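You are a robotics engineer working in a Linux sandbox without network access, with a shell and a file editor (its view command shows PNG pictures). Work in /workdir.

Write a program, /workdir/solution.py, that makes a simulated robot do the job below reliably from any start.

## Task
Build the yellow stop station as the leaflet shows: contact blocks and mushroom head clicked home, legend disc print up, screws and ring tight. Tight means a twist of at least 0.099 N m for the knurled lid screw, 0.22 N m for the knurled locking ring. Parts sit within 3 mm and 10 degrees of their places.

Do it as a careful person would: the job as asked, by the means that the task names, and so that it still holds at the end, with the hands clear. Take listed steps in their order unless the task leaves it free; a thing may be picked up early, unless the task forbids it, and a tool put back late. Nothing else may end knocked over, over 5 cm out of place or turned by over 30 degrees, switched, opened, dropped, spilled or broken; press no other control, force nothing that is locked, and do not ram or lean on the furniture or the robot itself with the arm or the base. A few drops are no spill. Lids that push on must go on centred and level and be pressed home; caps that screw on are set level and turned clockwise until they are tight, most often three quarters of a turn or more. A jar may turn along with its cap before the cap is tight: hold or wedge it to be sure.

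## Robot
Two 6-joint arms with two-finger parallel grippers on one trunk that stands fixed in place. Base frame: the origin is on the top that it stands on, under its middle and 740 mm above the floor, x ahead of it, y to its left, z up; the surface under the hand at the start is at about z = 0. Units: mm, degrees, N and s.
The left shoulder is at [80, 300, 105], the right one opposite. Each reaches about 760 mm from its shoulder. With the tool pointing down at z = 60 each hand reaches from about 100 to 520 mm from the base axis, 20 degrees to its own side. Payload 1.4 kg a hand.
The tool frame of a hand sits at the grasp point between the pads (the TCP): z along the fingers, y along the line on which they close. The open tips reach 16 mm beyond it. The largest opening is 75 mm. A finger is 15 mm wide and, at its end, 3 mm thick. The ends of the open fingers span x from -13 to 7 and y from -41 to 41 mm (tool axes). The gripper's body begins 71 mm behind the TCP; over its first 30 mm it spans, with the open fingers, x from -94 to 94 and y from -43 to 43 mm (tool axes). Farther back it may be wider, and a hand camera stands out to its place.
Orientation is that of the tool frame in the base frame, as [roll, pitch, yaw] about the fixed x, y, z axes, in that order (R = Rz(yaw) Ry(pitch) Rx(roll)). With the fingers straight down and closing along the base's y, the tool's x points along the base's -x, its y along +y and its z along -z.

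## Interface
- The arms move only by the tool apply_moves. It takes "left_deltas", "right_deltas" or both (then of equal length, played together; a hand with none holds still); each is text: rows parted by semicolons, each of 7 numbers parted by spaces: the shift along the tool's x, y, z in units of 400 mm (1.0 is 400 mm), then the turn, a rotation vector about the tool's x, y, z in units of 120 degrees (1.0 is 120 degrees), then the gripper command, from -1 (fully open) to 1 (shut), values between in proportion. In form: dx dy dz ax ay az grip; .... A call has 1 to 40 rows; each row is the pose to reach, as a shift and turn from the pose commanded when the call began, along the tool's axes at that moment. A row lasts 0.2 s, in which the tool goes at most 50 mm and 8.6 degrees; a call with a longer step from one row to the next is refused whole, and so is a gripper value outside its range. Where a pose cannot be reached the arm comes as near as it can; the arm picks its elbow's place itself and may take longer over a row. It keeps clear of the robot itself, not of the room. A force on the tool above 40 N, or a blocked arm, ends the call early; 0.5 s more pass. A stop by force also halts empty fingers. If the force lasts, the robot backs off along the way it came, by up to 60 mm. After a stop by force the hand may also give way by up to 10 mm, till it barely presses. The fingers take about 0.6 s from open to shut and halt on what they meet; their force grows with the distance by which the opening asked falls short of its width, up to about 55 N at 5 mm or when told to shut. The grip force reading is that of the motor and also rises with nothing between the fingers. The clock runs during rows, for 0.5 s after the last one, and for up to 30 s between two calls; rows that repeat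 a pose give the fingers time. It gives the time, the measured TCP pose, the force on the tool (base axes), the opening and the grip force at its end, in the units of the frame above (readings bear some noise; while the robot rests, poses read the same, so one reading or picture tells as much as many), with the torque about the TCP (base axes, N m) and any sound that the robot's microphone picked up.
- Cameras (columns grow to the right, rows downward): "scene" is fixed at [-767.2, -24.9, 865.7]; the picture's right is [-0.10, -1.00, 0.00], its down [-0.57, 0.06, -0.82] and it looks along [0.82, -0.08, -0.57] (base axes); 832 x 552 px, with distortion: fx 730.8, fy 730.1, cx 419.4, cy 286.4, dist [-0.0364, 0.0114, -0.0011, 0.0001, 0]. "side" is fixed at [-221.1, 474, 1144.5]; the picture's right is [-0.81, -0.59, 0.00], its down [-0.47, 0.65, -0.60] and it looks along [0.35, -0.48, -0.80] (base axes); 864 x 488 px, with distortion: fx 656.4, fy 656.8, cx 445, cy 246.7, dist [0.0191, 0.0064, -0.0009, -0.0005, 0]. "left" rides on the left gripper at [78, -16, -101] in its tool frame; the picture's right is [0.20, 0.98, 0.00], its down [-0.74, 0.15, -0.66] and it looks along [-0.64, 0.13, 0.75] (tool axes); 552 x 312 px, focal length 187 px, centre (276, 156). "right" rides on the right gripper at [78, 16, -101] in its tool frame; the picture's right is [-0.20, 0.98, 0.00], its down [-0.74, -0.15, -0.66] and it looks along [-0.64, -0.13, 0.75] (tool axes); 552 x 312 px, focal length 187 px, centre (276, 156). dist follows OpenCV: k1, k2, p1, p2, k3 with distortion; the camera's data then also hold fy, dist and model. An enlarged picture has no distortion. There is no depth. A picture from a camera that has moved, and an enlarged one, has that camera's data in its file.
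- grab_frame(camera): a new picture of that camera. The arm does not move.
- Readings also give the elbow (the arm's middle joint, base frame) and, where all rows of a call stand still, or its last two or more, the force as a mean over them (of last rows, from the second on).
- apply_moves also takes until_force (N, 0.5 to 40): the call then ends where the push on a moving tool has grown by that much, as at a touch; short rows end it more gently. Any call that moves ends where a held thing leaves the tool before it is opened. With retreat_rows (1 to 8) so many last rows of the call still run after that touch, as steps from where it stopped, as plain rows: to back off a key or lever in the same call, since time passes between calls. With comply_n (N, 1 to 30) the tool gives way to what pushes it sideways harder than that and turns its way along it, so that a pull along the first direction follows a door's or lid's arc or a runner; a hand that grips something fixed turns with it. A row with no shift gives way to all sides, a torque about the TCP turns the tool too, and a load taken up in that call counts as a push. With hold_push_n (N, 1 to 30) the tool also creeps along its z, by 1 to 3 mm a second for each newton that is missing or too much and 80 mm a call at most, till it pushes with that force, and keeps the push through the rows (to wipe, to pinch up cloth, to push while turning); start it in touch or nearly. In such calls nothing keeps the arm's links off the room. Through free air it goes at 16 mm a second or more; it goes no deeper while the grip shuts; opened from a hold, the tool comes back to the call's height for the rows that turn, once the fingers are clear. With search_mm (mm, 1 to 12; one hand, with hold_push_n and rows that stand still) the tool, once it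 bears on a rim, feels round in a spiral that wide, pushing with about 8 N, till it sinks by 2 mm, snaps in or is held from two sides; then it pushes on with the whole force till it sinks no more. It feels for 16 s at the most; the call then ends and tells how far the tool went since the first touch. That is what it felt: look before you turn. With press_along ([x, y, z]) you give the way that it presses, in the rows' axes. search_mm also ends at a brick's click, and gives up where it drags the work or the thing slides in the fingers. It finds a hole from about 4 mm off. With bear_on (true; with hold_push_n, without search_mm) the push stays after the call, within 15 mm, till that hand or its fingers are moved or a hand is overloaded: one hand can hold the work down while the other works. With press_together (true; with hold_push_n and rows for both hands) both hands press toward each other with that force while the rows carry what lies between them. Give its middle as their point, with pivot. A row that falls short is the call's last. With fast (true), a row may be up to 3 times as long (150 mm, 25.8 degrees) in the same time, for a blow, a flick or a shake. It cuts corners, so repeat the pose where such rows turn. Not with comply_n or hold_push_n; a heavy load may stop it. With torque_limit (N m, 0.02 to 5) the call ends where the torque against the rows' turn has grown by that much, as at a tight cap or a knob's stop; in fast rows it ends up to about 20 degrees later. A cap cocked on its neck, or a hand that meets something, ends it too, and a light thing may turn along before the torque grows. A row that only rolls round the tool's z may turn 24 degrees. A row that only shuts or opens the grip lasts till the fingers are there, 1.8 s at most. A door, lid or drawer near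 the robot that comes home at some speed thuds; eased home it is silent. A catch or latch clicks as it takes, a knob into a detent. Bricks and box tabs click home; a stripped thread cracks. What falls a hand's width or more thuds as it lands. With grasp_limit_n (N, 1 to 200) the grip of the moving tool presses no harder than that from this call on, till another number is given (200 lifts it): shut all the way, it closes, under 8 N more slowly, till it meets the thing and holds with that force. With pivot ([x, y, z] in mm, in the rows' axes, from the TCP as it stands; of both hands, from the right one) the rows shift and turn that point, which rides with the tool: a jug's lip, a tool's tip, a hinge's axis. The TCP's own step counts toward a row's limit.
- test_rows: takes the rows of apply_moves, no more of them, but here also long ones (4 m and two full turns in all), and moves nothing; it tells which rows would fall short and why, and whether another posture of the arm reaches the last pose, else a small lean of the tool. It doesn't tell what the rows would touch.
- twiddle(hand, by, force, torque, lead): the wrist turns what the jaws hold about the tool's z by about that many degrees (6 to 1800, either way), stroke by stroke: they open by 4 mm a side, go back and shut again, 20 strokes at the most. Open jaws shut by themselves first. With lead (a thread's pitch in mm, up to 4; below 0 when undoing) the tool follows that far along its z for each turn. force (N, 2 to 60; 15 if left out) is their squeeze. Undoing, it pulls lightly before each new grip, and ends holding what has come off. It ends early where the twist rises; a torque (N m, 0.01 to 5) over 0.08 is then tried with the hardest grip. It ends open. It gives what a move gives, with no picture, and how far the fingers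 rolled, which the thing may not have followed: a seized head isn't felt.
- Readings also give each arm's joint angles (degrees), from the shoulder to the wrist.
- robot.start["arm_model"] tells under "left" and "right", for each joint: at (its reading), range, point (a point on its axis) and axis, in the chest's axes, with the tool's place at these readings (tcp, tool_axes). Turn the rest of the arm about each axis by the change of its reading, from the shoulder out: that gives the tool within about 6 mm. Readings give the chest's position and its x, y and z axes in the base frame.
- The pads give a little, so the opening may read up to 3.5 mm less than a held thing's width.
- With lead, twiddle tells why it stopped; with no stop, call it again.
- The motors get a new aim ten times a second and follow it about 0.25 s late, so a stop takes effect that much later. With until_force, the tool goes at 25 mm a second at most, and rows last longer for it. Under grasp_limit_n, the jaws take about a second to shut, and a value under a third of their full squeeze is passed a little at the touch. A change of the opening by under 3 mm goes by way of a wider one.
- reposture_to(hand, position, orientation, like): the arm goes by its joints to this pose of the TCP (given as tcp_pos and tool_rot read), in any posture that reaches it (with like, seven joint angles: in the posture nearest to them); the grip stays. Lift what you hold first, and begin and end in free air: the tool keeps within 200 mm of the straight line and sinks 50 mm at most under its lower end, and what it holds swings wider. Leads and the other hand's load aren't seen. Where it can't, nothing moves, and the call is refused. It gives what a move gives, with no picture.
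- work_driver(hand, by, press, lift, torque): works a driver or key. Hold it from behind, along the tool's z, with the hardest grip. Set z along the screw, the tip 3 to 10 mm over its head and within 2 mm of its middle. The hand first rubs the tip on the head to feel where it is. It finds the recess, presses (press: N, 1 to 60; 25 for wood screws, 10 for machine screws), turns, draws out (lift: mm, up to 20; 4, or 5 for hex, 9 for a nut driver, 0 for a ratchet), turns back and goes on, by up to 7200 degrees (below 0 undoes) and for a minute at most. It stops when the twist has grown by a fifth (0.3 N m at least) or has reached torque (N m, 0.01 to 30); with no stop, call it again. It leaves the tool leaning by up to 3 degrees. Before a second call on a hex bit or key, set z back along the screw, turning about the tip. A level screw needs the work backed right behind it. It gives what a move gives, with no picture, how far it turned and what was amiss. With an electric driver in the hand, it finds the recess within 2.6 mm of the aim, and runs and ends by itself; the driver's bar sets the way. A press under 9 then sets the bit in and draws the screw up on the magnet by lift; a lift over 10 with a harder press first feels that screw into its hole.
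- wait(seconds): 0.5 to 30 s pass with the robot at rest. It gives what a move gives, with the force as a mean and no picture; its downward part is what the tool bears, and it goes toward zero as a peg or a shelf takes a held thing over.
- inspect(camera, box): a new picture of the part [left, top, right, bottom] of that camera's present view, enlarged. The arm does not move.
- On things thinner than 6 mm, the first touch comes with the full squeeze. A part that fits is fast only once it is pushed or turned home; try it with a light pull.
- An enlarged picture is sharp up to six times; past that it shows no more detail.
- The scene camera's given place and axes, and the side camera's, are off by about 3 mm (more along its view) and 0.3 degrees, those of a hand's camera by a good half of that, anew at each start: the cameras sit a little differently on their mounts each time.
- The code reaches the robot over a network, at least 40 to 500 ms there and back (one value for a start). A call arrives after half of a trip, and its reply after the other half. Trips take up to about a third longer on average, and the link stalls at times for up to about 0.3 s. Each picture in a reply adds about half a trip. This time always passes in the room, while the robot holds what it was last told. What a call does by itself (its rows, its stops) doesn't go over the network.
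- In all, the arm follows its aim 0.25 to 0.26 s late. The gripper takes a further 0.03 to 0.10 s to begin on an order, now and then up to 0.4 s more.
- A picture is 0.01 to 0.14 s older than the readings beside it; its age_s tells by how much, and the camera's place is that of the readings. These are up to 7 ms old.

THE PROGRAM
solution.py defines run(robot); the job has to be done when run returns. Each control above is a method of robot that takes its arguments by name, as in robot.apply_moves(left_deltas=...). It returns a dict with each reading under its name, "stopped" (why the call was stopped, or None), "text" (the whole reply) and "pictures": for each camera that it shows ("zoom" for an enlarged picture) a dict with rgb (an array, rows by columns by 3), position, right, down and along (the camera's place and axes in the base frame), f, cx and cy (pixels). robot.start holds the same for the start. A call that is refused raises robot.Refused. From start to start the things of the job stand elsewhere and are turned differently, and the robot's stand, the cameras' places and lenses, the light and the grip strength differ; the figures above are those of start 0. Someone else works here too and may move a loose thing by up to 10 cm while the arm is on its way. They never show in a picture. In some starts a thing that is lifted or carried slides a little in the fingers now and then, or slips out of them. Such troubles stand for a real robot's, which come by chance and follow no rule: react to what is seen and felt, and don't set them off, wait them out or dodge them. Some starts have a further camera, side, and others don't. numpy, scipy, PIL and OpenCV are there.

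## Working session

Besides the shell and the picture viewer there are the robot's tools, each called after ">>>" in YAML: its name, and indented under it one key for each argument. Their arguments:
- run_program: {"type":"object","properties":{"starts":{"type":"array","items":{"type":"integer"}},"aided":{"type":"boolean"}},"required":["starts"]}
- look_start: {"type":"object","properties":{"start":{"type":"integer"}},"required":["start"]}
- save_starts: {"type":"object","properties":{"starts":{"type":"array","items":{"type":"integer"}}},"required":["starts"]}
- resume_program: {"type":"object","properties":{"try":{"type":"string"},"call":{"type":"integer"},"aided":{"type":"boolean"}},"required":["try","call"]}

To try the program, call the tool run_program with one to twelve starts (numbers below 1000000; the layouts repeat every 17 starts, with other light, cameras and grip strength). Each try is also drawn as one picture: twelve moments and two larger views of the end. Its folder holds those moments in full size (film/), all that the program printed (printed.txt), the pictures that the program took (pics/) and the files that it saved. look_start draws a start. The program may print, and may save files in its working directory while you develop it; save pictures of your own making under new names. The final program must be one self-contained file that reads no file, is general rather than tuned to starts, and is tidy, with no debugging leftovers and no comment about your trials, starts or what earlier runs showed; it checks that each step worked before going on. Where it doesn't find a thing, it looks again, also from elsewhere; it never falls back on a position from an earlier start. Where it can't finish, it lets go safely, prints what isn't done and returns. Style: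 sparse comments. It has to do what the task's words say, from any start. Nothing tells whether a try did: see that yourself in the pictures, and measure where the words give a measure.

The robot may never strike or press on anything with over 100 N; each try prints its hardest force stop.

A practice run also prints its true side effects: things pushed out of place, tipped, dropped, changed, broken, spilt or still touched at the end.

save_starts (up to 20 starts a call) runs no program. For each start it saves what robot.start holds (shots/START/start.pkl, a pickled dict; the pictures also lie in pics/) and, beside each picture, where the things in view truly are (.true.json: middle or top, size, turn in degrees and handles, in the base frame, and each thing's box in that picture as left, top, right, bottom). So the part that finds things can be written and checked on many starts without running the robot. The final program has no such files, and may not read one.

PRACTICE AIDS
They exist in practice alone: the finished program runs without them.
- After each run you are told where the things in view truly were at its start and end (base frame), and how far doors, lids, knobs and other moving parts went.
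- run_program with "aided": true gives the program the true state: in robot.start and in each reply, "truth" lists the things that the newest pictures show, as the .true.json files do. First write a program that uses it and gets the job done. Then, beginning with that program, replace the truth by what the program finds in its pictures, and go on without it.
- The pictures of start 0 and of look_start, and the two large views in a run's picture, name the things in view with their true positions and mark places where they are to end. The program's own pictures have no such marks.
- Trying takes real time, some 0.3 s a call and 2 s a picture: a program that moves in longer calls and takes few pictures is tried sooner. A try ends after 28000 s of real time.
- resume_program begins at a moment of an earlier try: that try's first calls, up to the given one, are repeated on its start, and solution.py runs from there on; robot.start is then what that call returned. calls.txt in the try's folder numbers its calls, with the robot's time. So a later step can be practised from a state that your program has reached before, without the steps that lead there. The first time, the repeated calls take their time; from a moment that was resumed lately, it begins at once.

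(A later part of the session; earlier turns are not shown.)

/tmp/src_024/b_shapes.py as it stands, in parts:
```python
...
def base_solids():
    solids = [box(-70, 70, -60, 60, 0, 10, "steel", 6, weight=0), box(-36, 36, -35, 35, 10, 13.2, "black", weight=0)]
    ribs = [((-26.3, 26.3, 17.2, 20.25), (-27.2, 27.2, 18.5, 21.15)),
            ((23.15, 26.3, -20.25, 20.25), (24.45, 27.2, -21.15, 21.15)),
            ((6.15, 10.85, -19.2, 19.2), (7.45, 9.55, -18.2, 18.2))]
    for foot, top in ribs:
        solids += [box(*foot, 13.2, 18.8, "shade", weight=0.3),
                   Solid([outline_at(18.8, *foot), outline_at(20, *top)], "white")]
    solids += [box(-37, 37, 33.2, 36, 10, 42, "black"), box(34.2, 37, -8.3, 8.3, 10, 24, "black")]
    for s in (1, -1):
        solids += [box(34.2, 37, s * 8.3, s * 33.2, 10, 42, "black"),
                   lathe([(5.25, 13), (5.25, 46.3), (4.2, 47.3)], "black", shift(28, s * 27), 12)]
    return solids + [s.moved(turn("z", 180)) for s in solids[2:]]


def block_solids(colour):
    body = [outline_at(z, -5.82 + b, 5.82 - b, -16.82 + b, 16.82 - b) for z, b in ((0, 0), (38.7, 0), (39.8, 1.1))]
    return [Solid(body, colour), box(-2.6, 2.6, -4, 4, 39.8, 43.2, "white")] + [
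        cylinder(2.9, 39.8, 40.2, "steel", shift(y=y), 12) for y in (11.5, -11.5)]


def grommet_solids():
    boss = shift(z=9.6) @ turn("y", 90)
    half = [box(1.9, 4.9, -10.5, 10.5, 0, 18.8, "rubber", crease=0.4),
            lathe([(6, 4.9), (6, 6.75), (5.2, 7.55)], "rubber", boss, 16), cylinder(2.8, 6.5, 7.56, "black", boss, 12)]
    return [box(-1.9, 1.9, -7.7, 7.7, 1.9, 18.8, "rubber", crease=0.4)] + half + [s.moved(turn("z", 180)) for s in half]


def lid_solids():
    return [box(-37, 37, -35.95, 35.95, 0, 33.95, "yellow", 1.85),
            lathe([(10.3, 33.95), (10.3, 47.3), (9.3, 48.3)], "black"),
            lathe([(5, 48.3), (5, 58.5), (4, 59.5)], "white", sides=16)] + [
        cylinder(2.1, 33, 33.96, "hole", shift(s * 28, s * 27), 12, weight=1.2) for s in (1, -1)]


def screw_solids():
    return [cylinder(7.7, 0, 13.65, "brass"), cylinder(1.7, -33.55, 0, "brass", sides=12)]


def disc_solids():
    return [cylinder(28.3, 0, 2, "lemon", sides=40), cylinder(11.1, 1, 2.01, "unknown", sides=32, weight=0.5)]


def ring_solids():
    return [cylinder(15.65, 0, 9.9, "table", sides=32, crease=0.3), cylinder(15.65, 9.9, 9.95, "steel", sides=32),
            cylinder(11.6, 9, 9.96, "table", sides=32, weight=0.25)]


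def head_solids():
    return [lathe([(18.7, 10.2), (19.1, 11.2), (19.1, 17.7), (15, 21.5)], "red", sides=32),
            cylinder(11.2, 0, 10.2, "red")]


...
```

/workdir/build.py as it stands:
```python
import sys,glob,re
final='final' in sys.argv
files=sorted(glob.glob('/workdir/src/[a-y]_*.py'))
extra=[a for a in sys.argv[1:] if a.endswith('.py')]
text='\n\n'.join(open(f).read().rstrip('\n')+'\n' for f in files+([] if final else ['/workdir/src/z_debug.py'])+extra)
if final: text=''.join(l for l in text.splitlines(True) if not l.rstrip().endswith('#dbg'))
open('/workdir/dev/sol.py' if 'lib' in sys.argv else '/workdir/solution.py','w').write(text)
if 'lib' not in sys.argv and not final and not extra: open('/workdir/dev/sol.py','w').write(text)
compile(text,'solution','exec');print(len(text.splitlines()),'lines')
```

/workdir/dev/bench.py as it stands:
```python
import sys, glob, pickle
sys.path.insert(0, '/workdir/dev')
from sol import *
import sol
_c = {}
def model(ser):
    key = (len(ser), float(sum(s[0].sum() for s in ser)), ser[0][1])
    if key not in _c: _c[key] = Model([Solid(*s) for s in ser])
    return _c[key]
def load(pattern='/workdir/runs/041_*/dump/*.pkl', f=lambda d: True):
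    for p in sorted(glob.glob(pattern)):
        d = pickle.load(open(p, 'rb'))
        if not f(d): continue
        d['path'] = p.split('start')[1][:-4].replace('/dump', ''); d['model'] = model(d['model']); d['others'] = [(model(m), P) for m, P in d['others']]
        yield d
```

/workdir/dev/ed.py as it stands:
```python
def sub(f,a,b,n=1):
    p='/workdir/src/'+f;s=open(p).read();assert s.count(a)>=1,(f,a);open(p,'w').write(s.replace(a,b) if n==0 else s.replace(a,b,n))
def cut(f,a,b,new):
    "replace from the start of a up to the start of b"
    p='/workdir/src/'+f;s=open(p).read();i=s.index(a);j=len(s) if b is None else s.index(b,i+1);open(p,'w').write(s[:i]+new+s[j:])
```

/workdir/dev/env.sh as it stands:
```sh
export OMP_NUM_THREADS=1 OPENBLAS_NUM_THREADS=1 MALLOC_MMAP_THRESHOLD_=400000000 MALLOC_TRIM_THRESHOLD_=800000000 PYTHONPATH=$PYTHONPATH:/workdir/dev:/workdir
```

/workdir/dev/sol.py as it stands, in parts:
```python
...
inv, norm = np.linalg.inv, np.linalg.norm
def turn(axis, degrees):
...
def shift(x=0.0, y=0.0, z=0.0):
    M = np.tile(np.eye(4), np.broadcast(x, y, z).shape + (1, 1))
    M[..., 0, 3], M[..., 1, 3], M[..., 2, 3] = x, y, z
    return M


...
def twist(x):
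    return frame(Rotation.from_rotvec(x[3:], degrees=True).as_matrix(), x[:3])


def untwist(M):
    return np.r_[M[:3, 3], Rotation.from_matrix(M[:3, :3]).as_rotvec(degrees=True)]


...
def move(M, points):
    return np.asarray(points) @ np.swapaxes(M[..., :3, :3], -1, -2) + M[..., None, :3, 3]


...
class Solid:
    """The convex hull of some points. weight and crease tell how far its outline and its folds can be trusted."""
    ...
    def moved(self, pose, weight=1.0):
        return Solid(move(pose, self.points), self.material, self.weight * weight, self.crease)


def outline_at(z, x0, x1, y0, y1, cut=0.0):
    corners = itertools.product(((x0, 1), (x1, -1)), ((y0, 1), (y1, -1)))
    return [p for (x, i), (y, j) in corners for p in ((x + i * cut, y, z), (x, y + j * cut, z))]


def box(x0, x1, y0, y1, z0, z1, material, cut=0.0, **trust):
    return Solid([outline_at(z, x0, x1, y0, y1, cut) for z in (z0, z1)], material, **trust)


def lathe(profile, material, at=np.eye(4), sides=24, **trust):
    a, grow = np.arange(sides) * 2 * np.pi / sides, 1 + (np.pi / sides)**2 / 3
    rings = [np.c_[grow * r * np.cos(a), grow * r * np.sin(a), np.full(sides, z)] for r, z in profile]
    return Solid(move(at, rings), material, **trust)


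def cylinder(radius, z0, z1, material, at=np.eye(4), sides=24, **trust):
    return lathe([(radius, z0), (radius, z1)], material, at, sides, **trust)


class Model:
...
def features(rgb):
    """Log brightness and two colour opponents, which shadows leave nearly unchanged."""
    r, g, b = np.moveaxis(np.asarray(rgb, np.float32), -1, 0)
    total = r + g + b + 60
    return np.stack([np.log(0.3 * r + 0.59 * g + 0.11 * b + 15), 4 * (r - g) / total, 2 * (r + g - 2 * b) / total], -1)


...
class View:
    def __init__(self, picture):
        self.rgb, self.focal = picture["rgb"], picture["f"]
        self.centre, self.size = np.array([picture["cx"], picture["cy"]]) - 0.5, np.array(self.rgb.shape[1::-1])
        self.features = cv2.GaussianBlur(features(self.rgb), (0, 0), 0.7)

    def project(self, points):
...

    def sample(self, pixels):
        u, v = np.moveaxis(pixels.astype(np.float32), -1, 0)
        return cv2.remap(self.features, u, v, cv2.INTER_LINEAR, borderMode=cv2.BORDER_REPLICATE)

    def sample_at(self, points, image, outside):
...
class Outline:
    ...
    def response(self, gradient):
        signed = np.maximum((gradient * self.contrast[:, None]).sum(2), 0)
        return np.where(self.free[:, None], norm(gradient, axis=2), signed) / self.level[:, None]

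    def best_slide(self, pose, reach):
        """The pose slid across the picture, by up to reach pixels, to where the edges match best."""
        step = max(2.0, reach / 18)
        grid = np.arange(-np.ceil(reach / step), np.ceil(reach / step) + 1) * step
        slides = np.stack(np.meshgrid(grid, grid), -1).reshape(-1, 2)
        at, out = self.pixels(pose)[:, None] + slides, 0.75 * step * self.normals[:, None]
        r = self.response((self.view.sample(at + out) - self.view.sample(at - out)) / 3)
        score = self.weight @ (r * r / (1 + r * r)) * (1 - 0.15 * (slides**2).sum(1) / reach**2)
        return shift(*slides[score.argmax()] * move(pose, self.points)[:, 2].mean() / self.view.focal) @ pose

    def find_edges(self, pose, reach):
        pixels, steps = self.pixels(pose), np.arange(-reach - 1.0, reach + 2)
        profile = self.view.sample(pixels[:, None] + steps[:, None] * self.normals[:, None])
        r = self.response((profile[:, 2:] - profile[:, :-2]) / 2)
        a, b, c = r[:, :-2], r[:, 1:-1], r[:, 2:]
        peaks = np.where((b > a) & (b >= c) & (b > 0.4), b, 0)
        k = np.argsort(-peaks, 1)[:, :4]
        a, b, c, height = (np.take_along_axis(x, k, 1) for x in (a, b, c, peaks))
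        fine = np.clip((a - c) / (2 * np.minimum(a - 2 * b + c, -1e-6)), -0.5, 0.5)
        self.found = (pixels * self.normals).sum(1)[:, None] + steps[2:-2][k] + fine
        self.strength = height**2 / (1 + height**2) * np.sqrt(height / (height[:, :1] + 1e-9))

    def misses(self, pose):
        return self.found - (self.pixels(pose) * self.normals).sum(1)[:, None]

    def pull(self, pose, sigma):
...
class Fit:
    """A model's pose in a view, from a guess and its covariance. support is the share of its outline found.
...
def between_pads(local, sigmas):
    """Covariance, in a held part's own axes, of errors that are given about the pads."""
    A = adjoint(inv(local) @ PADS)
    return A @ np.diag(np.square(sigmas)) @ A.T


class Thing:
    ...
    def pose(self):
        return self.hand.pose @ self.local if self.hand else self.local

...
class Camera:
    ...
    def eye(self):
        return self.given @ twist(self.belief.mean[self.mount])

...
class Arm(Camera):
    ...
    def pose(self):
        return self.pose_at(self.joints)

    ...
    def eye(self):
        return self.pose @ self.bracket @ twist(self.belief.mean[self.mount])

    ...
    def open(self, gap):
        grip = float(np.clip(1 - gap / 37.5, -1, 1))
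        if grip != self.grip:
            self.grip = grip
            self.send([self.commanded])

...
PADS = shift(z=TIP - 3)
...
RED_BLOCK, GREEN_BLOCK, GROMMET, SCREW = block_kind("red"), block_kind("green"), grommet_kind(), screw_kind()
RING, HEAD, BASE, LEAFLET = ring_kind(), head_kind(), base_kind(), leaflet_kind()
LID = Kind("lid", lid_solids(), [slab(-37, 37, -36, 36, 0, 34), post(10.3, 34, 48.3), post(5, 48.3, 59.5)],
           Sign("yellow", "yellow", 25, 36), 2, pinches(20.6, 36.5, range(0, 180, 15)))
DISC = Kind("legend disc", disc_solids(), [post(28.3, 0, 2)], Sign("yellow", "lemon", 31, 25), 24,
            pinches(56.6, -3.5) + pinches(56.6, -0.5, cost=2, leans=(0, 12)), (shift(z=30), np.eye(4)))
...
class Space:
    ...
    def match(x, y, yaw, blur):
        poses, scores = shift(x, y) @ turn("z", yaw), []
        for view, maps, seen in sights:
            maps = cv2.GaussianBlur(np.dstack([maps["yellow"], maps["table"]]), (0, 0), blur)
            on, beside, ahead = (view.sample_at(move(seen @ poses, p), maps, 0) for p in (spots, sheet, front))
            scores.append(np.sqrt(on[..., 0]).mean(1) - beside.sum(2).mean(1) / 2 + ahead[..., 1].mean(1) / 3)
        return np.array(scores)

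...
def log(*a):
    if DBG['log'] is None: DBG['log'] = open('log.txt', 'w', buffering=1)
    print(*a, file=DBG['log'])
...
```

```bash
cd /workdir; . dev/env.sh; cat > /tmp/e.py <<'E'
from ed import *
sub('c_vision.py', '''        self.features = cv2.GaussianBlur(features(self.rgb), (0, 0), 0.7)
''', '''        self.colours = cv2.GaussianBlur(np.float32(self.rgb), (0, 0), 0.7)
        self.features = features(self.colours)
''')
sub('c_vision.py', '''    def sample(self, pixels):
        u, v = np.moveaxis(pixels.astype(np.float32), -1, 0)
        return cv2.remap(self.features, u, v, cv2.INTER_LINEAR, borderMode=cv2.BORDER_REPLICATE)
''', '''    def sample(self, pixels):
        u, v = np.moveaxis(pixels.astype(np.float32), -1, 0)
        return cv2.remap(self.colours, u, v, cv2.INTER_LINEAR, borderMode=cv2.BORDER_REPLICATE)
''')
sub('c_vision.py', '''self.response((self.view.sample(at + out) - self.view.sample(at - out)) / 3)''', '''self.response((features(self.view.sample(at + out)) - features(self.view.sample(at - out))) / 3)''')
cut('c_vision.py', '''    def find_edges(self, pose, reach):''', '''    def misses(self, pose):''', '''    def find_edges(self, pose, reach):
        """Edges lie where the plain colours change fastest; the features tell how well they suit the model."""
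        pixels, steps = self.pixels(pose), np.arange(-reach - 1.0, reach + 2)
        profile = self.view.sample(pixels[:, None] + steps[:, None] * self.normals[:, None])
        slope, looks = norm(profile[:, 2:] - profile[:, :-2], axis=2), features(profile)
        r = self.response((looks[:, 3:-1] - looks[:, 1:-3]) / 2)
        a, b, c = slope[:, :-2], slope[:, 1:-1], slope[:, 2:]
        peaks = np.where((b > a) & (b >= c) & (r > 0.4), r, 0)
        k = np.argsort(-peaks, 1)[:, :4]
        a, b, c, height = (np.take_along_axis(x, k, 1) for x in (a, b, c, peaks))
        fine = np.clip((a - c) / (2 * np.minimum(a - 2 * b + c, -1e-6)), -0.5, 0.5)
        self.found = (pixels * self.normals).sum(1)[:, None] + steps[2:-2][k] + fine
        self.strength = height**2 / (1 + height**2) * np.sqrt(height / (height[:, :1] + 1e-9))

''')
E
cp dev/sol.py dev/sol_old.py; python3 /tmp/e.py; python3 build.py lib >/dev/null
cat > /tmp/t2.py <<'E'
import sys
from bench import *
import sol_old
# residual by kind / materials
import collections
def run(S, name):
    res = collections.defaultdict(list); sup = collections.defaultdict(list)
    for d in D:
        v = S.View(d['pic']); P = inv(d['eye']) @ d['pose']
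        f = S.Fit(v, d['model'], P, np.diag(np.square([.5,.5,.5,.5,.5,.5])), d['others'], P, 0.2)
        o = f.outline
        if len(o.points) < 8: continue
        sup[d['name'], d['held']].append(f.support)
        m = o.misses(f.pose); w = o.strength * np.exp(-.5 * (m / 2)**2); k = w.argmax(1); i = np.arange(len(k))
        ok = w[i, k] > 0.4; scale = v.focal / move(f.pose, o.points)[:, 2]
        px = o.pixels(f.pose); lum = lambda p: features(cv2.remap(np.float32(v.rgb), *np.moveaxis(p[None].astype(np.float32), -1, 0), cv2.INTER_LINEAR))[0, :, 0]
        dl = lum(px + 3 * o.normals) - lum(px - 3 * o.normals)
        for j in np.flatnonzero(ok):
            res[d['name'], 'darker out' if dl[j] < -0.4 else 'lighter out' if dl[j] > 0.4 else 'same'].append(m[j, k[j]] / scale[j])
    print(name)
    for key in sorted({k[0] for k in res}):
        print('  %-14s' % key, *['%s n=%d %+.2f±%.2f' % (c, len(res[key, c]), np.median(res[key, c]), np.std(res[key, c])) for c in ('darker out', 'same', 'lighter out') if res[key, c]], '| sup', *['%.2f/%.2f' % (np.mean(sup[key, h]), np.min(sup[key, h])) for h in (False, True) if sup[key, h]])
D = [d for d in load(f=lambda d: d['cam'] in ('left', 'right'))]
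D = [d for i, d in enumerate(D) if d['name'] != 'base' or i % 5 == 0]
print(len(D))
run(sol_old, 'old'); run(sol, 'new')
E
time python3 /tmp/t2.py
```

```text
481
old
  base           darker out n=6834 +0.11±0.29 same n=5575 +0.00±0.32 lighter out n=5943 -0.05±0.21 | sup 0.74/0.45
  green block    darker out n=2577 +0.13±0.18 same n=1539 -0.01±0.25 lighter out n=1797 -0.00±0.21 | sup 0.87/0.76 0.71/0.61
  grommet        darker out n=1581 +0.13±0.19 same n=3821 +0.01±0.22 lighter out n=2897 -0.07±0.20 | sup 0.84/0.72 0.64/0.50
  holder         darker out n=19 +0.15±0.78 same n=102 +0.16±0.62 lighter out n=10 +0.06±0.44 | sup 0.27/0.15
  legend disc    darker out n=1422 -0.04±0.18 same n=1933 -0.03±0.22 lighter out n=483 -0.07±0.19 | sup 0.88/0.77 0.82/0.72
  lid            darker out n=1300 +0.12±0.31 same n=3521 -0.02±0.22 lighter out n=1765 -0.20±0.43 | sup 0.86/0.74 0.74/0.65
  mushroom head  darker out n=221 +0.05±0.38 same n=1158 +0.01±0.23 lighter out n=767 -0.06±0.20 | sup 0.84/0.81 0.79/0.71
  red block      darker out n=3704 +0.11±0.22 same n=2919 +0.01±0.22 lighter out n=3627 -0.01±0.18 | sup 0.93/0.89 0.81/0.72
  ring           darker out n=674 +0.17±0.20 same n=2792 +0.04±0.21 lighter out n=407 -0.02±0.27 | sup 0.68/0.31 0.48/0.29
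  screw          darker out n=508 +0.10±0.24 same n=5350 -0.03±0.20 lighter out n=3455 -0.16±0.20 | sup 0.82/0.36 0.72/0.52
new
  base           darker out n=6865 +0.04±0.28 same n=5448 +0.04±0.30 lighter out n=6023 +0.03±0.21 | sup 0.75/0.45
  green block    darker out n=2525 -0.02±0.21 same n=1491 -0.01±0.25 lighter out n=1791 +0.07±0.18 | sup 0.81/0.64 0.70/0.53
  grommet        darker out n=1543 +0.06±0.17 same n=3792 +0.02±0.21 lighter out n=2885 -0.04±0.17 | sup 0.84/0.70 0.66/0.49
  holder         darker out n=20 -0.11±0.70 same n=95 +0.22±0.63 lighter out n=11 +0.67±0.69 | sup 0.25/0.14
  legend disc    darker out n=1410 -0.03±0.17 same n=1878 -0.02±0.21 lighter out n=499 +0.06±0.22 | sup 0.84/0.73 0.81/0.71
  lid            darker out n=1324 +0.08±0.27 same n=3562 +0.04±0.22 lighter out n=1884 -0.11±0.40 | sup 0.88/0.75 0.78/0.71
  mushroom head  darker out n=208 +0.08±0.24 same n=1178 +0.06±0.21 lighter out n=779 +0.04±0.19 | sup 0.85/0.78 0.82/0.70
  red block      darker out n=3711 +0.01±0.20 same n=2777 +0.03±0.22 lighter out n=3701 +0.07±0.18 | sup 0.90/0.74 0.83/0.67
  ring           darker out n=683 +0.10±0.18 same n=2756 +0.03±0.21 lighter out n=402 +0.06±0.26 | sup 0.67/0.33 0.46/0.24
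  screw          darker out n=430 +0.17±0.28 same n=5177 +0.03±0.20 lighter out n=3319 +0.04±0.14 | sup 0.79/0.34 0.68/0.46
real	1m9.612s
user	1m8.373s
sys	0m0.785s
```

```bash
cd /workdir; . dev/env.sh; cat > dev/cal5.py <<'E'
import sys
from bench import *
def P_block(colour):
    def f(p):
        body = [outline_at(z, -p['x'] + b, p['x'] - b, -p['y'] + b, p['y'] - b) for z, b in ((0, 0), (p['h'] - p['bz'], 0), (p['h'], p['b']))]
        return [Solid(body, colour), box(-p['px'], p['px'], -p['py'], p['py'], p['h'], p['pz'], "white")] + [
            cylinder(p['tr'], p['h'], p['tz'], "steel", shift(y=y), 12) for y in (p['ty'], -p['ty'])]
    return f, dict(x=5.82, y=16.82, h=39.8, bz=1.1, b=1.1, px=2.6, py=4, pz=43.2, tr=2.9, tz=40.2, ty=11.5)
def P_grommet():
    def f(p):
        boss = shift(z=p['c']) @ turn("y", 90)
        half = [box(p['x0'], p['x1'], -p['y'], p['y'], 0, p['h'], "rubber", crease=0.4),
            lathe([(p['r'], p['x1']), (p['r'], p['x2']), (p['r2'], p['x3'])], "rubber", boss, 16), cylinder(p['ri'], 6.5, p['x3'] + .01, "black", boss, 12)]
        return [box(-p['x0'], p['x0'], -p['yc'], p['yc'], p['z0'], p['h'], "rubber", crease=0.4)] + half + [s.moved(turn("z", 180)) for s in half]
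    return f, dict(c=9.6, x0=1.9, x1=4.9, y=10.5, h=18.8, r=6, x2=6.75, r2=5.2, x3=7.55, ri=2.8, yc=7.7, z0=1.9)
def P_lid():
    def f(p):
        return [box(-p['x'], p['x'], -p['y'], p['y'], 0, p['h'], "yellow", p['cut']),
            lathe([(p['r'], p['h']), (p['r'], p['z1']), (p['r1'], p['z2'])], "black"),
            lathe([(p['s'], p['z2']), (p['s'], p['z3']), (p['s1'], p['z4'])], "white", sides=16)] + [
            cylinder(p['hr'], 33, p['h'] + .01, "hole", shift(s * p['hx'], s * p['hy']), 12, weight=1.2) for s in (1, -1)]
    return f, dict(x=37, y=35.95, h=33.95, cut=1.85, r=10.3, z1=47.3, r1=9.3, z2=48.3, s=5, z3=58.5, s1=4, z4=59.5, hr=2.1, hx=28, hy=27)
def P_screw():
    return lambda p: [cylinder(p['r'], 0, p['h'], "brass"), cylinder(p['s'], -p['l'], 0, "brass", sides=12)], dict(r=7.7, h=13.65, s=1.7, l=33.55)
def P_disc():
    return lambda p: [cylinder(p['r'], 0, p['h'], "lemon", sides=40), cylinder(p['ri'], 1, p['h'] + .01, "unknown", sides=32, weight=0.5)], dict(r=28.3, h=2, ri=11.1)
def P_ring():
    return lambda p: [cylinder(p['r'], 0, p['h'], "table", sides=32, crease=0.3), cylinder(p['r'], p['h'], p['h'] + .05, "steel", sides=32),
            cylinder(p['ri'], 9, p['h'] + .06, "table", sides=32, weight=0.25)], dict(r=15.65, h=9.9, ri=11.6)
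def P_head():
    return lambda p: [lathe([(p['r0'], p['z0']), (p['r'], p['z1']), (p['r'], p['z2']), (p['r3'], p['z3'])], "red", sides=32),
            cylinder(p['n'], 0, p['z0'], "red")], dict(r0=18.7, z0=10.2, r=19.1, z1=11.2, z2=17.7, r3=15, z3=21.5, n=11.2)
def P_base():
    def f(p):
        X, Y, H, W = p['x'], p['y'], p['h'], p['w']
        solids = [box(-70, 70, -60, 60, 0, 10, "steel", 6, weight=0), box(-36, 36, -35, 35, 10, 13.2, "black", weight=0)]
        c = p['c']; fx, fy, sx, sy = p['fx'], p['fy'], p['sx'], p['sy']
        ribs = [((-fx, fx, sy, fy), (-fx - .9, fx + .9, sy + c, fy + .9)),
            ((17 + sx, fx, -fy, fy), (17 + sx + c, fx + .9, -fy - .9, fy + .9)),
            ((sx, 17 - sx, -19.2, 19.2), (sx + c, 17 - sx - c, -18.2, 18.2))]
        for foot, top in ribs:
            solids += [box(*foot, 13.2, p['z1'], "shade", weight=0.3), Solid([outline_at(p['z1'], *foot), outline_at(p['z2'], *top)], "white")]
        solids += [box(-X, X, Y - W, Y, p['z0'], H, "black"), box(X - W, X, -p['n'], p['n'], p['z0'], p['nz'], "black")]
        for s in (1, -1):
            solids += [box(X - W, X, s * p['n'], s * (Y - W), p['z0'], H, "black"),
                   lathe([(p['r'], 13), (p['r'], p['p1']), (p['r2'], p['p2'])], "black", shift(28, s * 27), 12)]
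        return solids + [s.moved(turn("z", 180)) for s in solids[2:]]
    return f, dict(x=37, y=36, h=42, w=2.8, c=1.3, fx=26.3, fy=20.25, sx=6.15, sy=17.2, z1=18.8, z2=20, z0=10, n=8.3, nz=24, r=5.25, p1=46.3, r2=4.2, p2=47.3)
def indices(m, pts):
    a, b = m.points[m.edges[:, 0]], m.points[m.edges[:, 1]]; d = b - a
    t = np.clip(((pts[:, None] - a) * d).sum(2) / ((d * d).sum(1) + 1e-12), 0, 1)
    e = norm(a + t[..., None] * d - pts[:, None], axis=2).argmin(1)
    return m.edges[e, 0], m.edges[e, 1], t[np.arange(len(e)), e]
def calibrate(D, make, p, fixed=(), rounds=3, depth=1.5, prior=0.4):
    names = [k for k in p if k not in fixed]; p0 = dict(p); p = dict(p)
    for d in D: d['view'] = View(d['pic']); d['P0'] = d['P'] = inv(d['eye']) @ d['pose']
    for it in range(rounds + 1):
        ms = [(d.get('make', make)) for d in D]; cache = {}
        A = np.eye(len(names)) / prior**2; bb = A @ np.array([p0[k] - p[k] for k in names]); sups = []; deps = []
        for d, mk in zip(D, ms):
            if mk not in cache:
                m = Model(mk(p)); cache[mk] = m, np.stack([(np.concatenate([s.points for s in mk({**p, k: p[k] + 1e-3})]) - m.points) / 1e-3 for k in names], -1)
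            m, dP = cache[mk]
            ray = (d['P0'] @ shift(*m.middle))[:3, 3] @ d['P0'][:3, :3]; ray /= norm(ray)
            C = np.diag(np.square([.6, .6, .6, .8, .8, .8])); C[:3, :3] += depth**2 * np.outer(ray, ray)
            f = Fit(d['view'], m, d['P0'], C, d['others'], d['P'], 0.0); o = f.outline; d['P'] = f.pose
            if len(o.points) < 10: continue
            sups.append(f.support); deps.append(untwist(inv(d['P0']) @ f.pose)[:3] @ ray)
            miss, X = o.misses(f.pose), move(f.pose, o.points); sigma = 1.0
            share = o.strength * np.exp(-0.5 * (miss / sigma)**2); total = share.sum(1); w = o.weight * total / (total + 0.15) / (4 * sigma**2)
            r = (share * miss).sum(1) / (total + 1e-12)
            slide = (np.c_[o.normals, -(o.normals * X[:, :2]).sum(1) / X[:, 2]] * (d['view'].focal / X[:, 2:])) @ f.pose[:3, :3]
            Jp = np.c_[slide, np.radians(np.cross(o.points, slide))]; i0, i1, t = indices(m, o.points)
            Jt = np.einsum('ni,nik->nk', slide, dP[i0] * (1 - t)[:, None, None] + dP[i1] * t[:, None, None])
            Hpp = Jp.T @ (Jp * w[:, None]) + inv(C); Hpt = Jp.T @ (Jt * w[:, None]); gp = Jp.T @ (w * r) + inv(C) @ untwist(inv(f.pose) @ d['P0'])
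            A += Jt.T @ (Jt * w[:, None]) - Hpt.T @ inv(Hpp) @ Hpt; bb += Jt.T @ (w * r) - Hpt.T @ inv(Hpp) @ gp
        print(it, 'sup %.3f min %.2f' % (np.mean(sups), np.min(sups)), 'depth %+.2f±%.2f' % (np.mean(deps), np.std(deps)), {k: round(float(v), 2) for k, v in p.items()}, flush=True)
        if it < rounds:
            for k, x in zip(names, np.linalg.solve(A, bb)): p[k] += x
    return p
if __name__ == '__main__':
    for what in sys.argv[1:]:
        name = dict(block='block', grommet='grommet', lid='lid', screw='screw', disc='disc', ring='ring', head='head', base='base')[what]
        D = [d for d in load(f=lambda d: d['cam'] in ('left', 'right') and name in d['name'] and (what != 'base' or len(d['model']) == len(BASE.model.solids)))]
        D = [d for d in D if norm(d['pose'][:3, 3] - d['eye'][:3, 3]) < 260]
        D = D[::max(1, len(D) // 45)]; print(what, len(D))
        if what == 'block':
            mk = {c: P_block(c)[0] for c in ('red', 'green')}
            for d in D: d['make'] = mk[d['name'].split()[0]]
            make, p = P_block('red')
        else: make, p = globals()['P_' + what]()
        calibrate(D, make, p, fixed=('z0',) if what == 'base' else ())
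E
time python3 dev/cal5.py block grommet lid screw disc ring head base
```

```text
block 58
0 sup 0.820 min 0.62 depth -0.18±1.07 {'x': 5.82, 'y': 16.82, 'h': 39.8, 'bz': 1.1, 'b': 1.1, 'px': 2.6, 'py': 4.0, 'pz': 43.2, 'tr': 2.9, 'tz': 40.2, 'ty': 11.5}
1 sup 0.825 min 0.63 depth +0.07±0.93 {'x': 5.96, 'y': 16.9, 'h': 39.67, 'bz': 1.45, 'b': 1.14, 'px': 2.55, 'py': 3.98, 'pz': 42.95, 'tr': 2.87, 'tz': 40.16, 'ty': 11.53}
2 sup 0.826 min 0.62 depth +0.06±0.91 {'x': 5.99, 'y': 16.91, 'h': 39.68, 'bz': 1.61, 'b': 1.19, 'px': 2.56, 'py': 3.98, 'pz': 42.93, 'tr': 2.87, 'tz': 40.16, 'ty': 11.53}
3 sup 0.827 min 0.62 depth +0.09±0.91 {'x': 5.99, 'y': 16.91, 'h': 39.69, 'bz': 1.64, 'b': 1.19, 'px': 2.56, 'py': 3.97, 'pz': 42.94, 'tr': 2.87, 'tz': 40.17, 'ty': 11.53}
grommet 64
0 sup 0.751 min 0.50 depth +0.07±0.91 {'c': 9.6, 'x0': 1.9, 'x1': 4.9, 'y': 10.5, 'h': 18.8, 'r': 6.0, 'x2': 6.75, 'r2': 5.2, 'x3': 7.55, 'ri': 2.8, 'yc': 7.7, 'z0': 1.9}
1 sup 0.753 min 0.54 depth +0.00±0.87 {'c': 9.77, 'x0': 1.89, 'x1': 4.84, 'y': 10.53, 'h': 18.8, 'r': 6.0, 'x2': 6.75, 'r2': 5.56, 'x3': 7.54, 'ri': 2.86, 'yc': 7.74, 'z0': 1.9}
2 sup 0.754 min 0.55 depth +0.01±0.86 {'c': 9.83, 'x0': 1.89, 'x1': 4.82, 'y': 10.54, 'h': 18.83, 'r': 6.0, 'x2': 6.75, 'r2': 5.71, 'x3': 7.59, 'ri': 2.85, 'yc': 7.74, 'z0': 1.9}
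3 sup 0.756 min 0.52 depth -0.01±0.84 {'c': 9.85, 'x0': 1.89, 'x1': 4.81, 'y': 10.54, 'h': 18.84, 'r': 6.0, 'x2': 6.75, 'r2': 5.82, 'x3': 7.61, 'ri': 2.85, 'yc': 7.74, 'z0': 1.9}
lid 29
0 sup 0.816 min 0.72 depth -0.32±0.56 {'x': 37.0, 'y': 35.95, 'h': 33.95, 'cut': 1.85, 'r': 10.3, 'z1': 47.3, 'r1': 9.3, 'z2': 48.3, 's': 5.0, 'z3': 58.5, 's1': 4.0, 'z4': 59.5, 'hr': 2.1, 'hx': 28.0, 'hy': 27.0}
1 sup 0.834 min 0.73 depth -0.24±0.56 {'x': 36.84, 'y': 35.87, 'h': 34.32, 'cut': 1.66, 'r': 10.13, 'z1': 47.5, 'r1': 9.2, 'z2': 48.87, 's': 4.96, 'z3': 58.56, 's1': 4.07, 'z4': 59.56, 'hr': 2.01, 'hx': 28.11, 'hy': 27.13}
2 sup 0.835 min 0.72 depth -0.24±0.56 {'x': 36.82, 'y': 35.85, 'h': 34.38, 'cut': 1.62, 'r': 10.07, 'z1': 47.35, 'r1': 9.21, 'z2': 48.9, 's': 4.99, 'z3': 58.5, 's1': 4.13, 'z4': 59.51, 'hr': 2.0, 'hx': 28.13, 'hy': 27.14}
3 sup 0.835 min 0.73 depth -0.24±0.56 {'x': 36.81, 'y': 35.85, 'h': 34.4, 'cut': 1.61, 'r': 10.04, 'z1': 47.28, 'r1': 9.22, 'z2': 48.92, 's': 4.98, 'z3': 58.48, 's1': 4.12, 'z4': 59.54, 'hr': 2.0, 'hx': 28.13, 'hy': 27.14}
screw 55
0 sup 0.738 min 0.42 depth -0.57±0.96 {'r': 7.7, 'h': 13.65, 's': 1.7, 'l': 33.55}
1 sup 0.737 min 0.37 depth -0.08±0.93 {'r': 7.74, 'h': 13.76, 's': 1.75, 'l': 33.61}
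2 sup 0.732 min 0.33 depth -0.07±0.90 {'r': 7.75, 'h': 13.77, 's': 1.76, 'l': 33.61}
3 sup 0.733 min 0.33 depth -0.04±0.88 {'r': 7.75, 'h': 13.77, 's': 1.76, 'l': 33.63}
disc 27
0 sup 0.840 min 0.72 depth -0.07±0.43 {'r': 28.3, 'h': 2.0, 'ri': 11.1}
1 sup 0.842 min 0.70 depth -0.11±0.45 {'r': 28.34, 'h': 1.77, 'ri': 11.29}
2 sup 0.843 min 0.71 depth -0.09±0.43 {'r': 28.35, 'h': 1.75, 'ri': 11.37}
3 sup 0.843 min 0.71 depth -0.09±0.43 {'r': 28.35, 'h': 1.76, 'ri': 11.4}
ring 40
0 sup 0.546 min 0.35 depth -0.84±0.88 {'r': 15.65, 'h': 9.9, 'ri': 11.6}
1 sup 0.555 min 0.37 depth -0.03±1.00 {'r': 15.74, 'h': 10.08, 'ri': 11.58}
2 sup 0.554 min 0.38 depth +0.07±1.05 {'r': 15.75, 'h': 10.11, 'ri': 11.49}
3 sup 0.556 min 0.38 depth +0.04±1.02 {'r': 15.74, 'h': 10.11, 'ri': 11.37}
head 22
0 sup 0.841 min 0.74 depth -0.28±0.60 {'r0': 18.7, 'z0': 10.2, 'r': 19.1, 'z1': 11.2, 'z2': 17.7, 'r3': 15.0, 'z3': 21.5, 'n': 11.2}
1 sup 0.847 min 0.73 depth +0.03±0.58 {'r0': 18.72, 'z0': 10.13, 'r': 19.07, 'z1': 10.95, 'z2': 17.98, 'r3': 15.15, 'z3': 21.39, 'n': 11.14}
2 sup 0.844 min 0.73 depth +0.00±0.60 {'r0': 18.69, 'z0': 10.08, 'r': 19.03, 'z1': 10.85, 'z2': 18.06, 'r3': 15.01, 'z3': 21.45, 'n': 11.16}
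3 sup 0.847 min 0.73 depth -0.00±0.60 {'r0': 18.68, 'z0': 10.06, 'r': 19.02, 'z1': 10.83, 'z2': 18.08, 'r3': 15.0, 'z3': 21.46, 'n': 11.17}
base 30
0 sup 0.889 min 0.79 depth -0.31±0.25 {'x': 37.0, 'y': 36.0, 'h': 42.0, 'w': 2.8, 'c': 1.3, 'fx': 26.3, 'fy': 20.25, 'sx': 6.15, 'sy': 17.2, 'z1': 18.8, 'z2': 20.0, 'z0': 10.0, 'n': 8.3, 'nz': 24.0, 'r': 5.25, 'p1': 46.3, 'r2': 4.2, 'p2': 47.3}
1 sup 0.893 min 0.80 depth -0.32±0.24 {'x': 36.99, 'y': 36.01, 'h': 42.01, 'w': 2.86, 'c': 1.3, 'fx': 26.3, 'fy': 20.15, 'sx': 6.22, 'sy': 17.17, 'z1': 18.79, 'z2': 20.02, 'z0': 10.0, 'n': 8.31, 'nz': 23.97, 'r': 5.1, 'p1': 46.47, 'r2': 4.22, 'p2': 47.34}
2 sup 0.891 min 0.79 depth -0.32±0.24 {'x': 36.99, 'y': 36.01, 'h': 42.0, 'w': 2.87, 'c': 1.28, 'fx': 26.3, 'fy': 20.14, 'sx': 6.22, 'sy': 17.16, 'z1': 18.78, 'z2': 20.05, 'z0': 10.0, 'n': 8.32, 'nz': 23.97, 'r': 5.02, 'p1': 46.53, 'r2': 4.25, 'p2': 47.36}
3 sup 0.892 min 0.80 depth -0.32±0.24 {'x': 36.99, 'y': 36.01, 'h': 42.01, 'w': 2.86, 'c': 1.23, 'fx': 26.31, 'fy': 20.14, 'sx': 6.22, 'sy': 17.16, 'z1': 18.77, 'z2': 20.1, 'z0': 10.0, 'n': 8.32, 'nz': 23.97, 'r': 5.06, 'p1': 46.46, 'r2': 4.24, 'p2': 47.36}
real	1m47.767s
user	1m41.313s
sys	0m2.265s
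```

```bash
cd /workdir; . dev/env.sh; cat > /tmp/e.py <<'E'
from ed import *
sub('b_shapes.py', '''-5.82 + b, 5.82 - b, -16.82 + b, 16.82 - b) for z, b in ((0, 0), (38.7, 0), (39.8, 1.1))]
    return [Solid(body, colour), box(-2.6, 2.6, -4, 4, 39.8, 43.2, "white")] + [
        cylinder(2.9, 39.8, 40.2,''', '''b - 5.97, 5.97 - b, b - 16.92, 16.92 - b) for z, b in ((0, 0), (38.2, 0), (39.7, 1.2))]
    return [Solid(body, colour), box(-2.55, 2.55, -4, 4, 39.7, 43, "white")] + [
        cylinder(2.9, 39.7, 40.2,''')
sub('b_shapes.py', 'boss = shift(z=9.6)', 'boss = shift(z=9.8)')
sub('b_shapes.py', '(5.2, 7.55)]', '(5.6, 7.55)]')
sub('b_shapes.py', '''box(-37, 37, -35.95, 35.95, 0, 33.95, "yellow", 1.85),
            lathe([(10.3, 33.95), (10.3, 47.3), (9.3, 48.3)], "black"),
            lathe([(5, 48.3), (5, 58.5), (4, 59.5)], "white", sides=16)] + [
        cylinder(2.1, 33, 33.96, "hole", shift(s * 28, s * 27)''', '''box(-36.85, 36.85, -35.85, 35.85, 0, 34.2, "yellow", 1.65),
            lathe([(10.1, 34.2), (10.1, 47.3), (9.2, 48.7)], "black"),
            lathe([(5, 48.7), (5, 58.5), (4.1, 59.5)], "white", sides=16)] + [
        cylinder(2, 33, 34.21, "hole", shift(s * 28, s * 27)''')
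sub('b_shapes.py', 'cylinder(7.7, 0, 13.65, "brass"), cylinder(1.7, -33.55, 0,', 'cylinder(7.75, 0, 13.8, "brass"), cylinder(1.76, -33.6, 0,')
sub('b_shapes.py', 'cylinder(28.3, 0, 2, "lemon", sides=40), cylinder(11.1, 1, 2.01,', 'cylinder(28.35, 0, 1.9, "lemon", sides=40), cylinder(11.3, 1, 1.91,')
sub('b_shapes.py', '''cylinder(15.65, 0, 9.9, "table", sides=32, crease=0.3), cylinder(15.65, 9.9, 9.95, "steel", sides=32),
            cylinder(11.6, 9, 9.96,''', '''cylinder(15.75, 0, 10, "table", sides=32, crease=0.3), cylinder(15.75, 10, 10.05, "steel", sides=32),
            cylinder(11.4, 9, 10.06,''')
sub('b_shapes.py', 'lathe([(5.25, 13), (5.25, 46.3), (4.2, 47.3)]', 'lathe([(5.1, 13), (5.1, 46.5), (4.2, 47.3)]')
sub('b_shapes.py', '[(18.7, 10.2), (19.1, 11.2), (19.1, 17.7), (15, 21.5)]', '[(18.7, 10.1), (19.05, 10.9), (19.05, 18), (15, 21.5)]')
sub('b_shapes.py', 'cylinder(11.2, 0, 10.2, "red")', 'cylinder(11.2, 0, 10.1, "red")')
E
python3 /tmp/e.py; python3 build.py lib > /dev/null
cat > /tmp/t3.py <<'E'
from bench import *
import re
KINDS = {k.name: k for k in (RED_BLOCK, GREEN_BLOCK, GROMMET, SCREW, RING, HEAD, LID, DISC)}
logs = {}
for s in (1107, 1111, 1114):
    for l in open('/workdir/runs/041_start%d/log.txt' % s):
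        m = re.match(r'\s*fit(\d+) .*?\[(.*?)\]', l)
        if m: logs['%d/%s' % (s, m[1])] = (l, np.array(m[2].split(), float))
out = []
for d in load(f=lambda d: d['held'] and d['cam'] in ('left', 'right')):
    l, tw = logs[d['path']]; k = KINDS[d['name']]; v = View(d['pic']); P = inv(d['eye']) @ d['pose']
    if 'LOOSE' in l: P = P @ inv(twist(tw))
    fingers = [p for m, p in d['others'] if m.solids[0].material == 'finger']; tool = min(fingers, key=lambda p: norm(p[:3, 3]))
    local = inv(tool) @ P; free = np.outer(*[[1, 1, 1, 1, 1, not k.round]] * 2)
    lee = free * between_pads(local, [2.5, 0.4, 2.5, 1.5, 7, 1.5]); C = np.diag(np.square([.2, .2, .2, .3, .3, .3]))
    row = []
    for slip in (np.eye(4), shift(1.5), shift(z=1.5), turn('y', 4)):
        G = tool @ PADS @ slip @ inv(PADS) @ local
        a = Fit(v, k.model, G, C, d['others'], None, 0.8); b = Fit(v, k.model, G, C + lee, d['others'], None, 0.8)
        o = b.outline
        moved = np.sqrt(np.average(((o.pixels(b.pose) - o.pixels(a.pose)) * o.normals).sum(1)**2, weights=o.weight)) / (v.focal / P[2, 3]) if len(o.points) else 0
        e = untwist(inv(tool @ PADS) @ b.pose @ inv(local) @ PADS)
        row.append((a.support, b.support - a.support, moved, a.surprise, e[0], e[2], e[4]))
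    out.append((d['path'], d['name'], 'LOOSE' in l, b.length, np.array(row)))
pickle.dump(out, open('/tmp/t3.pkl', 'wb'))
for name in KINDS:
    R = np.array([o[4] for o in out if o[1] == name])
    print(name, len(R))
    for j, t in enumerate(('none', 'x1.5', 'z1.5', 'r4')):
        print('   ', t, 'sup', np.percentile(R[:, j, 0], [5, 50, 95]), 'gain', np.percentile(R[:, j, 1], [5, 50, 95]), 'moved', np.percentile(R[:, j, 2], [5, 50, 95]), 'z', np.percentile(R[:, j, 3], [5, 50, 95]), 'err', R[:, j, 4:].std(0))
for o in out:
    if o[2]: print(o[0], o[1], int(o[3]), o[4][0])
E
time python3 /tmp/t3.py
```

```text
red block 46
    none sup [0.75 0.85 0.92] gain [-0.01  0.01  0.05] moved [0.04 0.11 0.23] z [0.27 0.51 1.77] err [0.24 0.15 1.17]
    x1.5 sup [0.15 0.32 0.74] gain [0.15 0.54 0.69] moved [0.42 1.09 1.39] z [0.53 1.41 3.59] err [0.24 0.16 1.19]
    z1.5 sup [0.21 0.52 0.82] gain [0.07 0.29 0.64] moved [0.21 0.4  0.93] z [0.58 2.27 3.45] err [0.23 0.16 1.13]
    r4 sup [0.54 0.68 0.87] gain [0.01 0.19 0.38] moved [0.13 0.7  1.09] z [0.22 0.62 1.53] err [0.23 0.16 1.16]
green block 38
    none sup [0.56 0.67 0.87] gain [-0.01  0.03  0.12] moved [0.05 0.17 0.36] z [0.25 0.48 1.32] err [0.34 0.21 2.26]
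    x1.5 sup [0.15 0.28 0.49] gain [0.29 0.42 0.65] moved [0.57 0.98 1.3 ] z [0.33 0.68 3.17] err [0.32 0.2  2.22]
    z1.5 sup [0.17 0.4  0.74] gain [0.13 0.3  0.6 ] moved [0.24 0.58 1.02] z [0.71 1.25 2.87] err [0.33 0.21 2.21]
    r4 sup [0.51 0.6  0.77] gain [0.01 0.05 0.3 ] moved [0.11 0.21 0.79] z [0.25 0.51 1.7 ] err [0.29 0.23 2.36]
grommet 35
    none sup [0.55 0.68 0.8 ] gain [-0.04  0.01  0.05] moved [0.03 0.1  0.38] z [0.12 0.24 0.59] err [0.26 0.24 1.43]
    x1.5 sup [0.22 0.32 0.47] gain [0.14 0.36 0.5 ] moved [0.51 0.73 1.13] z [0.52 1.85 2.56] err [0.24 0.22 1.63]
    z1.5 sup [0.47 0.58 0.73] gain [0.03 0.08 0.15] moved [0.14 0.29 0.5 ] z [1.18 2.23 3.34] err [0.15 0.16 1.47]
    r4 sup [0.42 0.63 0.73] gain [0.01 0.07 0.17] moved [0.11 0.21 0.38] z [0.27 0.53 1.07] err [0.18 0.21 1.82]
screw 65
    none sup [0.48 0.69 0.78] gain [-0.02  0.01  0.04] moved [0.02 0.09 0.38] z [0.13 0.38 0.89] err [0.35 0.43 1.94]
    x1.5 sup [0.28 0.5  0.65] gain [0.12 0.21 0.32] moved [0.3  0.6  0.73] z [0.23 0.47 1.24] err [0.36 0.42 2.01]
    z1.5 sup [0.33 0.65 0.75] gain [0.01 0.08 0.28] moved [0.14 0.25 0.53] z [0.59 0.92 2.54] err [0.38 0.4  2.03]
    r4 sup [0.43 0.61 0.72] gain [0.02 0.07 0.2 ] moved [0.16 0.27 0.51] z [0.42 0.87 1.43] err [0.33 0.45 1.86]
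ring 28
    none sup [0.33 0.51 0.69] gain [-0.15 -0.    0.12] moved [0.02 0.11 0.99] z [0.16 0.4  0.79] err [0.23 0.38 3.23]
    x1.5 sup [0.06 0.18 0.53] gain [0.09 0.3  0.5 ] moved [0.39 0.66 1.28] z [0.23 1.9  3.38] err [0.27 0.42 2.78]
    z1.5 sup [0.18 0.4  0.64] gain [-0.07  0.06  0.3 ] moved [0.22 0.29 0.93] z [1.18 2.29 2.88] err [0.23 0.33 2.38]
    r4 sup [0.15 0.34 0.45] gain [-0.04  0.08  0.46] moved [0.42 0.66 1.28] z [0.41 0.6  1.  ] err [0.43 0.48 2.87]
mushroom head 16
    none sup [0.75 0.84 0.92] gain [-0.01  0.01  0.03] moved [0.03 0.09 0.38] z [0.1  0.31 0.87] err [0.11 0.23 1.49]
    x1.5 sup [0.19 0.59 0.68] gain [0.2  0.24 0.69] moved [0.41 0.51 0.84] z [2.27 3.05 3.64] err [0.12 0.21 1.06]
    z1.5 sup [0.46 0.7  0.86] gain [0.03 0.16 0.29] moved [0.2  0.33 0.55] z [1.96 2.31 2.84] err [0.11 0.19 1.54]
    r4 sup [0.44 0.68 0.79] gain [0.01 0.16 0.38] moved [0.11 0.52 0.63] z [0.33 0.72 1.06] err [0.12 0.22 1.5 ]
lid 20
    none sup [0.42 0.8  0.85] gain [-0.01  0.02  0.44] moved [0.07 0.13 1.66] z [0.45 0.7  1.38] err [0.53 0.84 1.02]
    x1.5 sup [0.44 0.67 0.74] gain [0.07 0.16 0.4 ] moved [0.36 0.42 1.15] z [1.58 3.69 4.06] err [0.54 0.83 1.04]
    z1.5 sup [0.33 0.63 0.78] gain [0.06 0.16 0.51] moved [0.25 0.31 1.46] z [1.65 2.05 2.94] err [0.52 0.83 1.03]
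    r4 sup [0.37 0.48 0.64] gain [0.14 0.35 0.41] moved [0.7  1.05 1.64] z [0.68 1.18 2.09] err [0.53 0.87 1.02]
legend disc 16
    none sup [0.72 0.8  0.88] gain [-0.02  0.01  0.03] moved [0.04 0.08 0.11] z [0.45 0.61 0.82] err [0.12 0.17 0.25]
    x1.5 sup [0.09 0.28 0.46] gain [0.36 0.53 0.67] moved [0.74 0.99 1.31] z [0.51 2.02 3.16] err [0.13 0.17 0.26]
    z1.5 sup [0.55 0.69 0.83] gain [0.04 0.08 0.24] moved [0.19 0.29 0.45] z [2.44 3.02 3.56] err [0.12 0.17 0.26]
    r4 sup [0.19 0.31 0.57] gain [0.29 0.46 0.63] moved [0.74 1.2  1.5 ] z [0.21 0.68 1.44] err [0.1  0.18 0.25]
1107/027 red block 166 [ 0.84  0.    0.06  0.42  0.3  -0.27  0.05]
1107/039 red block 119 [ 0.87  0.04  0.17  1.   -0.36 -0.47 -2.55]
1107/045 green block 164 [ 0.79  0.01  0.1   0.32  0.27 -0.41  0.19]
1107/049 green block 95 [ 0.61  0.12  0.4   0.89 -0.5  -0.61 -2.82]
1107/077 grommet 75 [ 0.56 -0.26  0.61  0.09 -0.64 -0.25  4.03]
1107/090 grommet 125 [ 0.56  0.01  0.07  0.19 -0.02 -0.11  0.91]
1107/103 lid 375 [0.16 0.57 2.73 1.32 2.29 3.51 0.11]
1107/109 lid 378 [ 0.43  0.43  1.6   1.36 -0.21  0.04  4.71]
1107/195 ring 122 [ 0.59  0.02  0.11  0.53  0.32 -0.07  0.83]
1107/228 mushroom head 90 [ 0.82  0.    0.09  0.14  0.09 -0.17 -0.61]
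1111/135 lid 387 [ 0.77  0.07  0.26  1.78  0.12 -0.14  0.71]
1111/179 screw 77 [ 0.16  0.49  1.39  1.43 -0.39  0.19  6.28]
1111/190 screw 128 [0.59 0.01 0.24 0.16 0.56 0.36 4.34]
1111/196 screw 85 [ 0.54 -0.04  0.13  0.92  0.62 -0.57  0.75]
1114/026 red block 163 [ 0.8   0.05  0.1   0.33  0.23 -0.29  0.35]
1114/036 red block 123 [ 0.86  0.05  0.21  1.12 -0.7  -0.28 -2.88]
1114/041 green block 144 [ 0.81 -0.    0.06  0.2  -0.08  0.05  0.22]
1114/045 green block 82 [ 0.65  0.08  0.29  1.1  -0.31 -0.47  0.19]
1114/075 green block 149 [ 0.47  0.32  1.69  0.51  1.03 -0.42  5.8 ]
1114/100 red block 173 [ 0.89  0.    0.11  0.61 -0.03  0.13  0.68]
1114/106 red block 122 [ 0.74  0.01  0.18  0.67 -0.41 -0.09 -1.05]
1114/155 lid 374 [ 0.59  0.13  0.35  0.75  0.64 -0.67 -0.24]
1114/159 lid 367 [ 0.66  0.13  0.27  0.75  0.25 -0.38  0.5 ]
1114/179 screw 130 [0.75 0.03 0.21 0.36 0.48 0.55 2.95]
1114/183 screw 129 [ 0.74  0.05  0.15  0.21 -0.38  0.35 -2.47]
1114/206 screw 93 [ 0.03  0.65  1.8   1.35  1.52  2.13 -7.86]
1114/251 legend disc 127 [ 0.89 -0.01  0.1   0.49 -0.05  0.04 -0.47]
1114/260 ring 129 [ 0.55 -0.01  0.2   0.74  0.55 -0.23  1.57]
real	2m8.181s
user	2m7.847s
sys	0m0.797s
```

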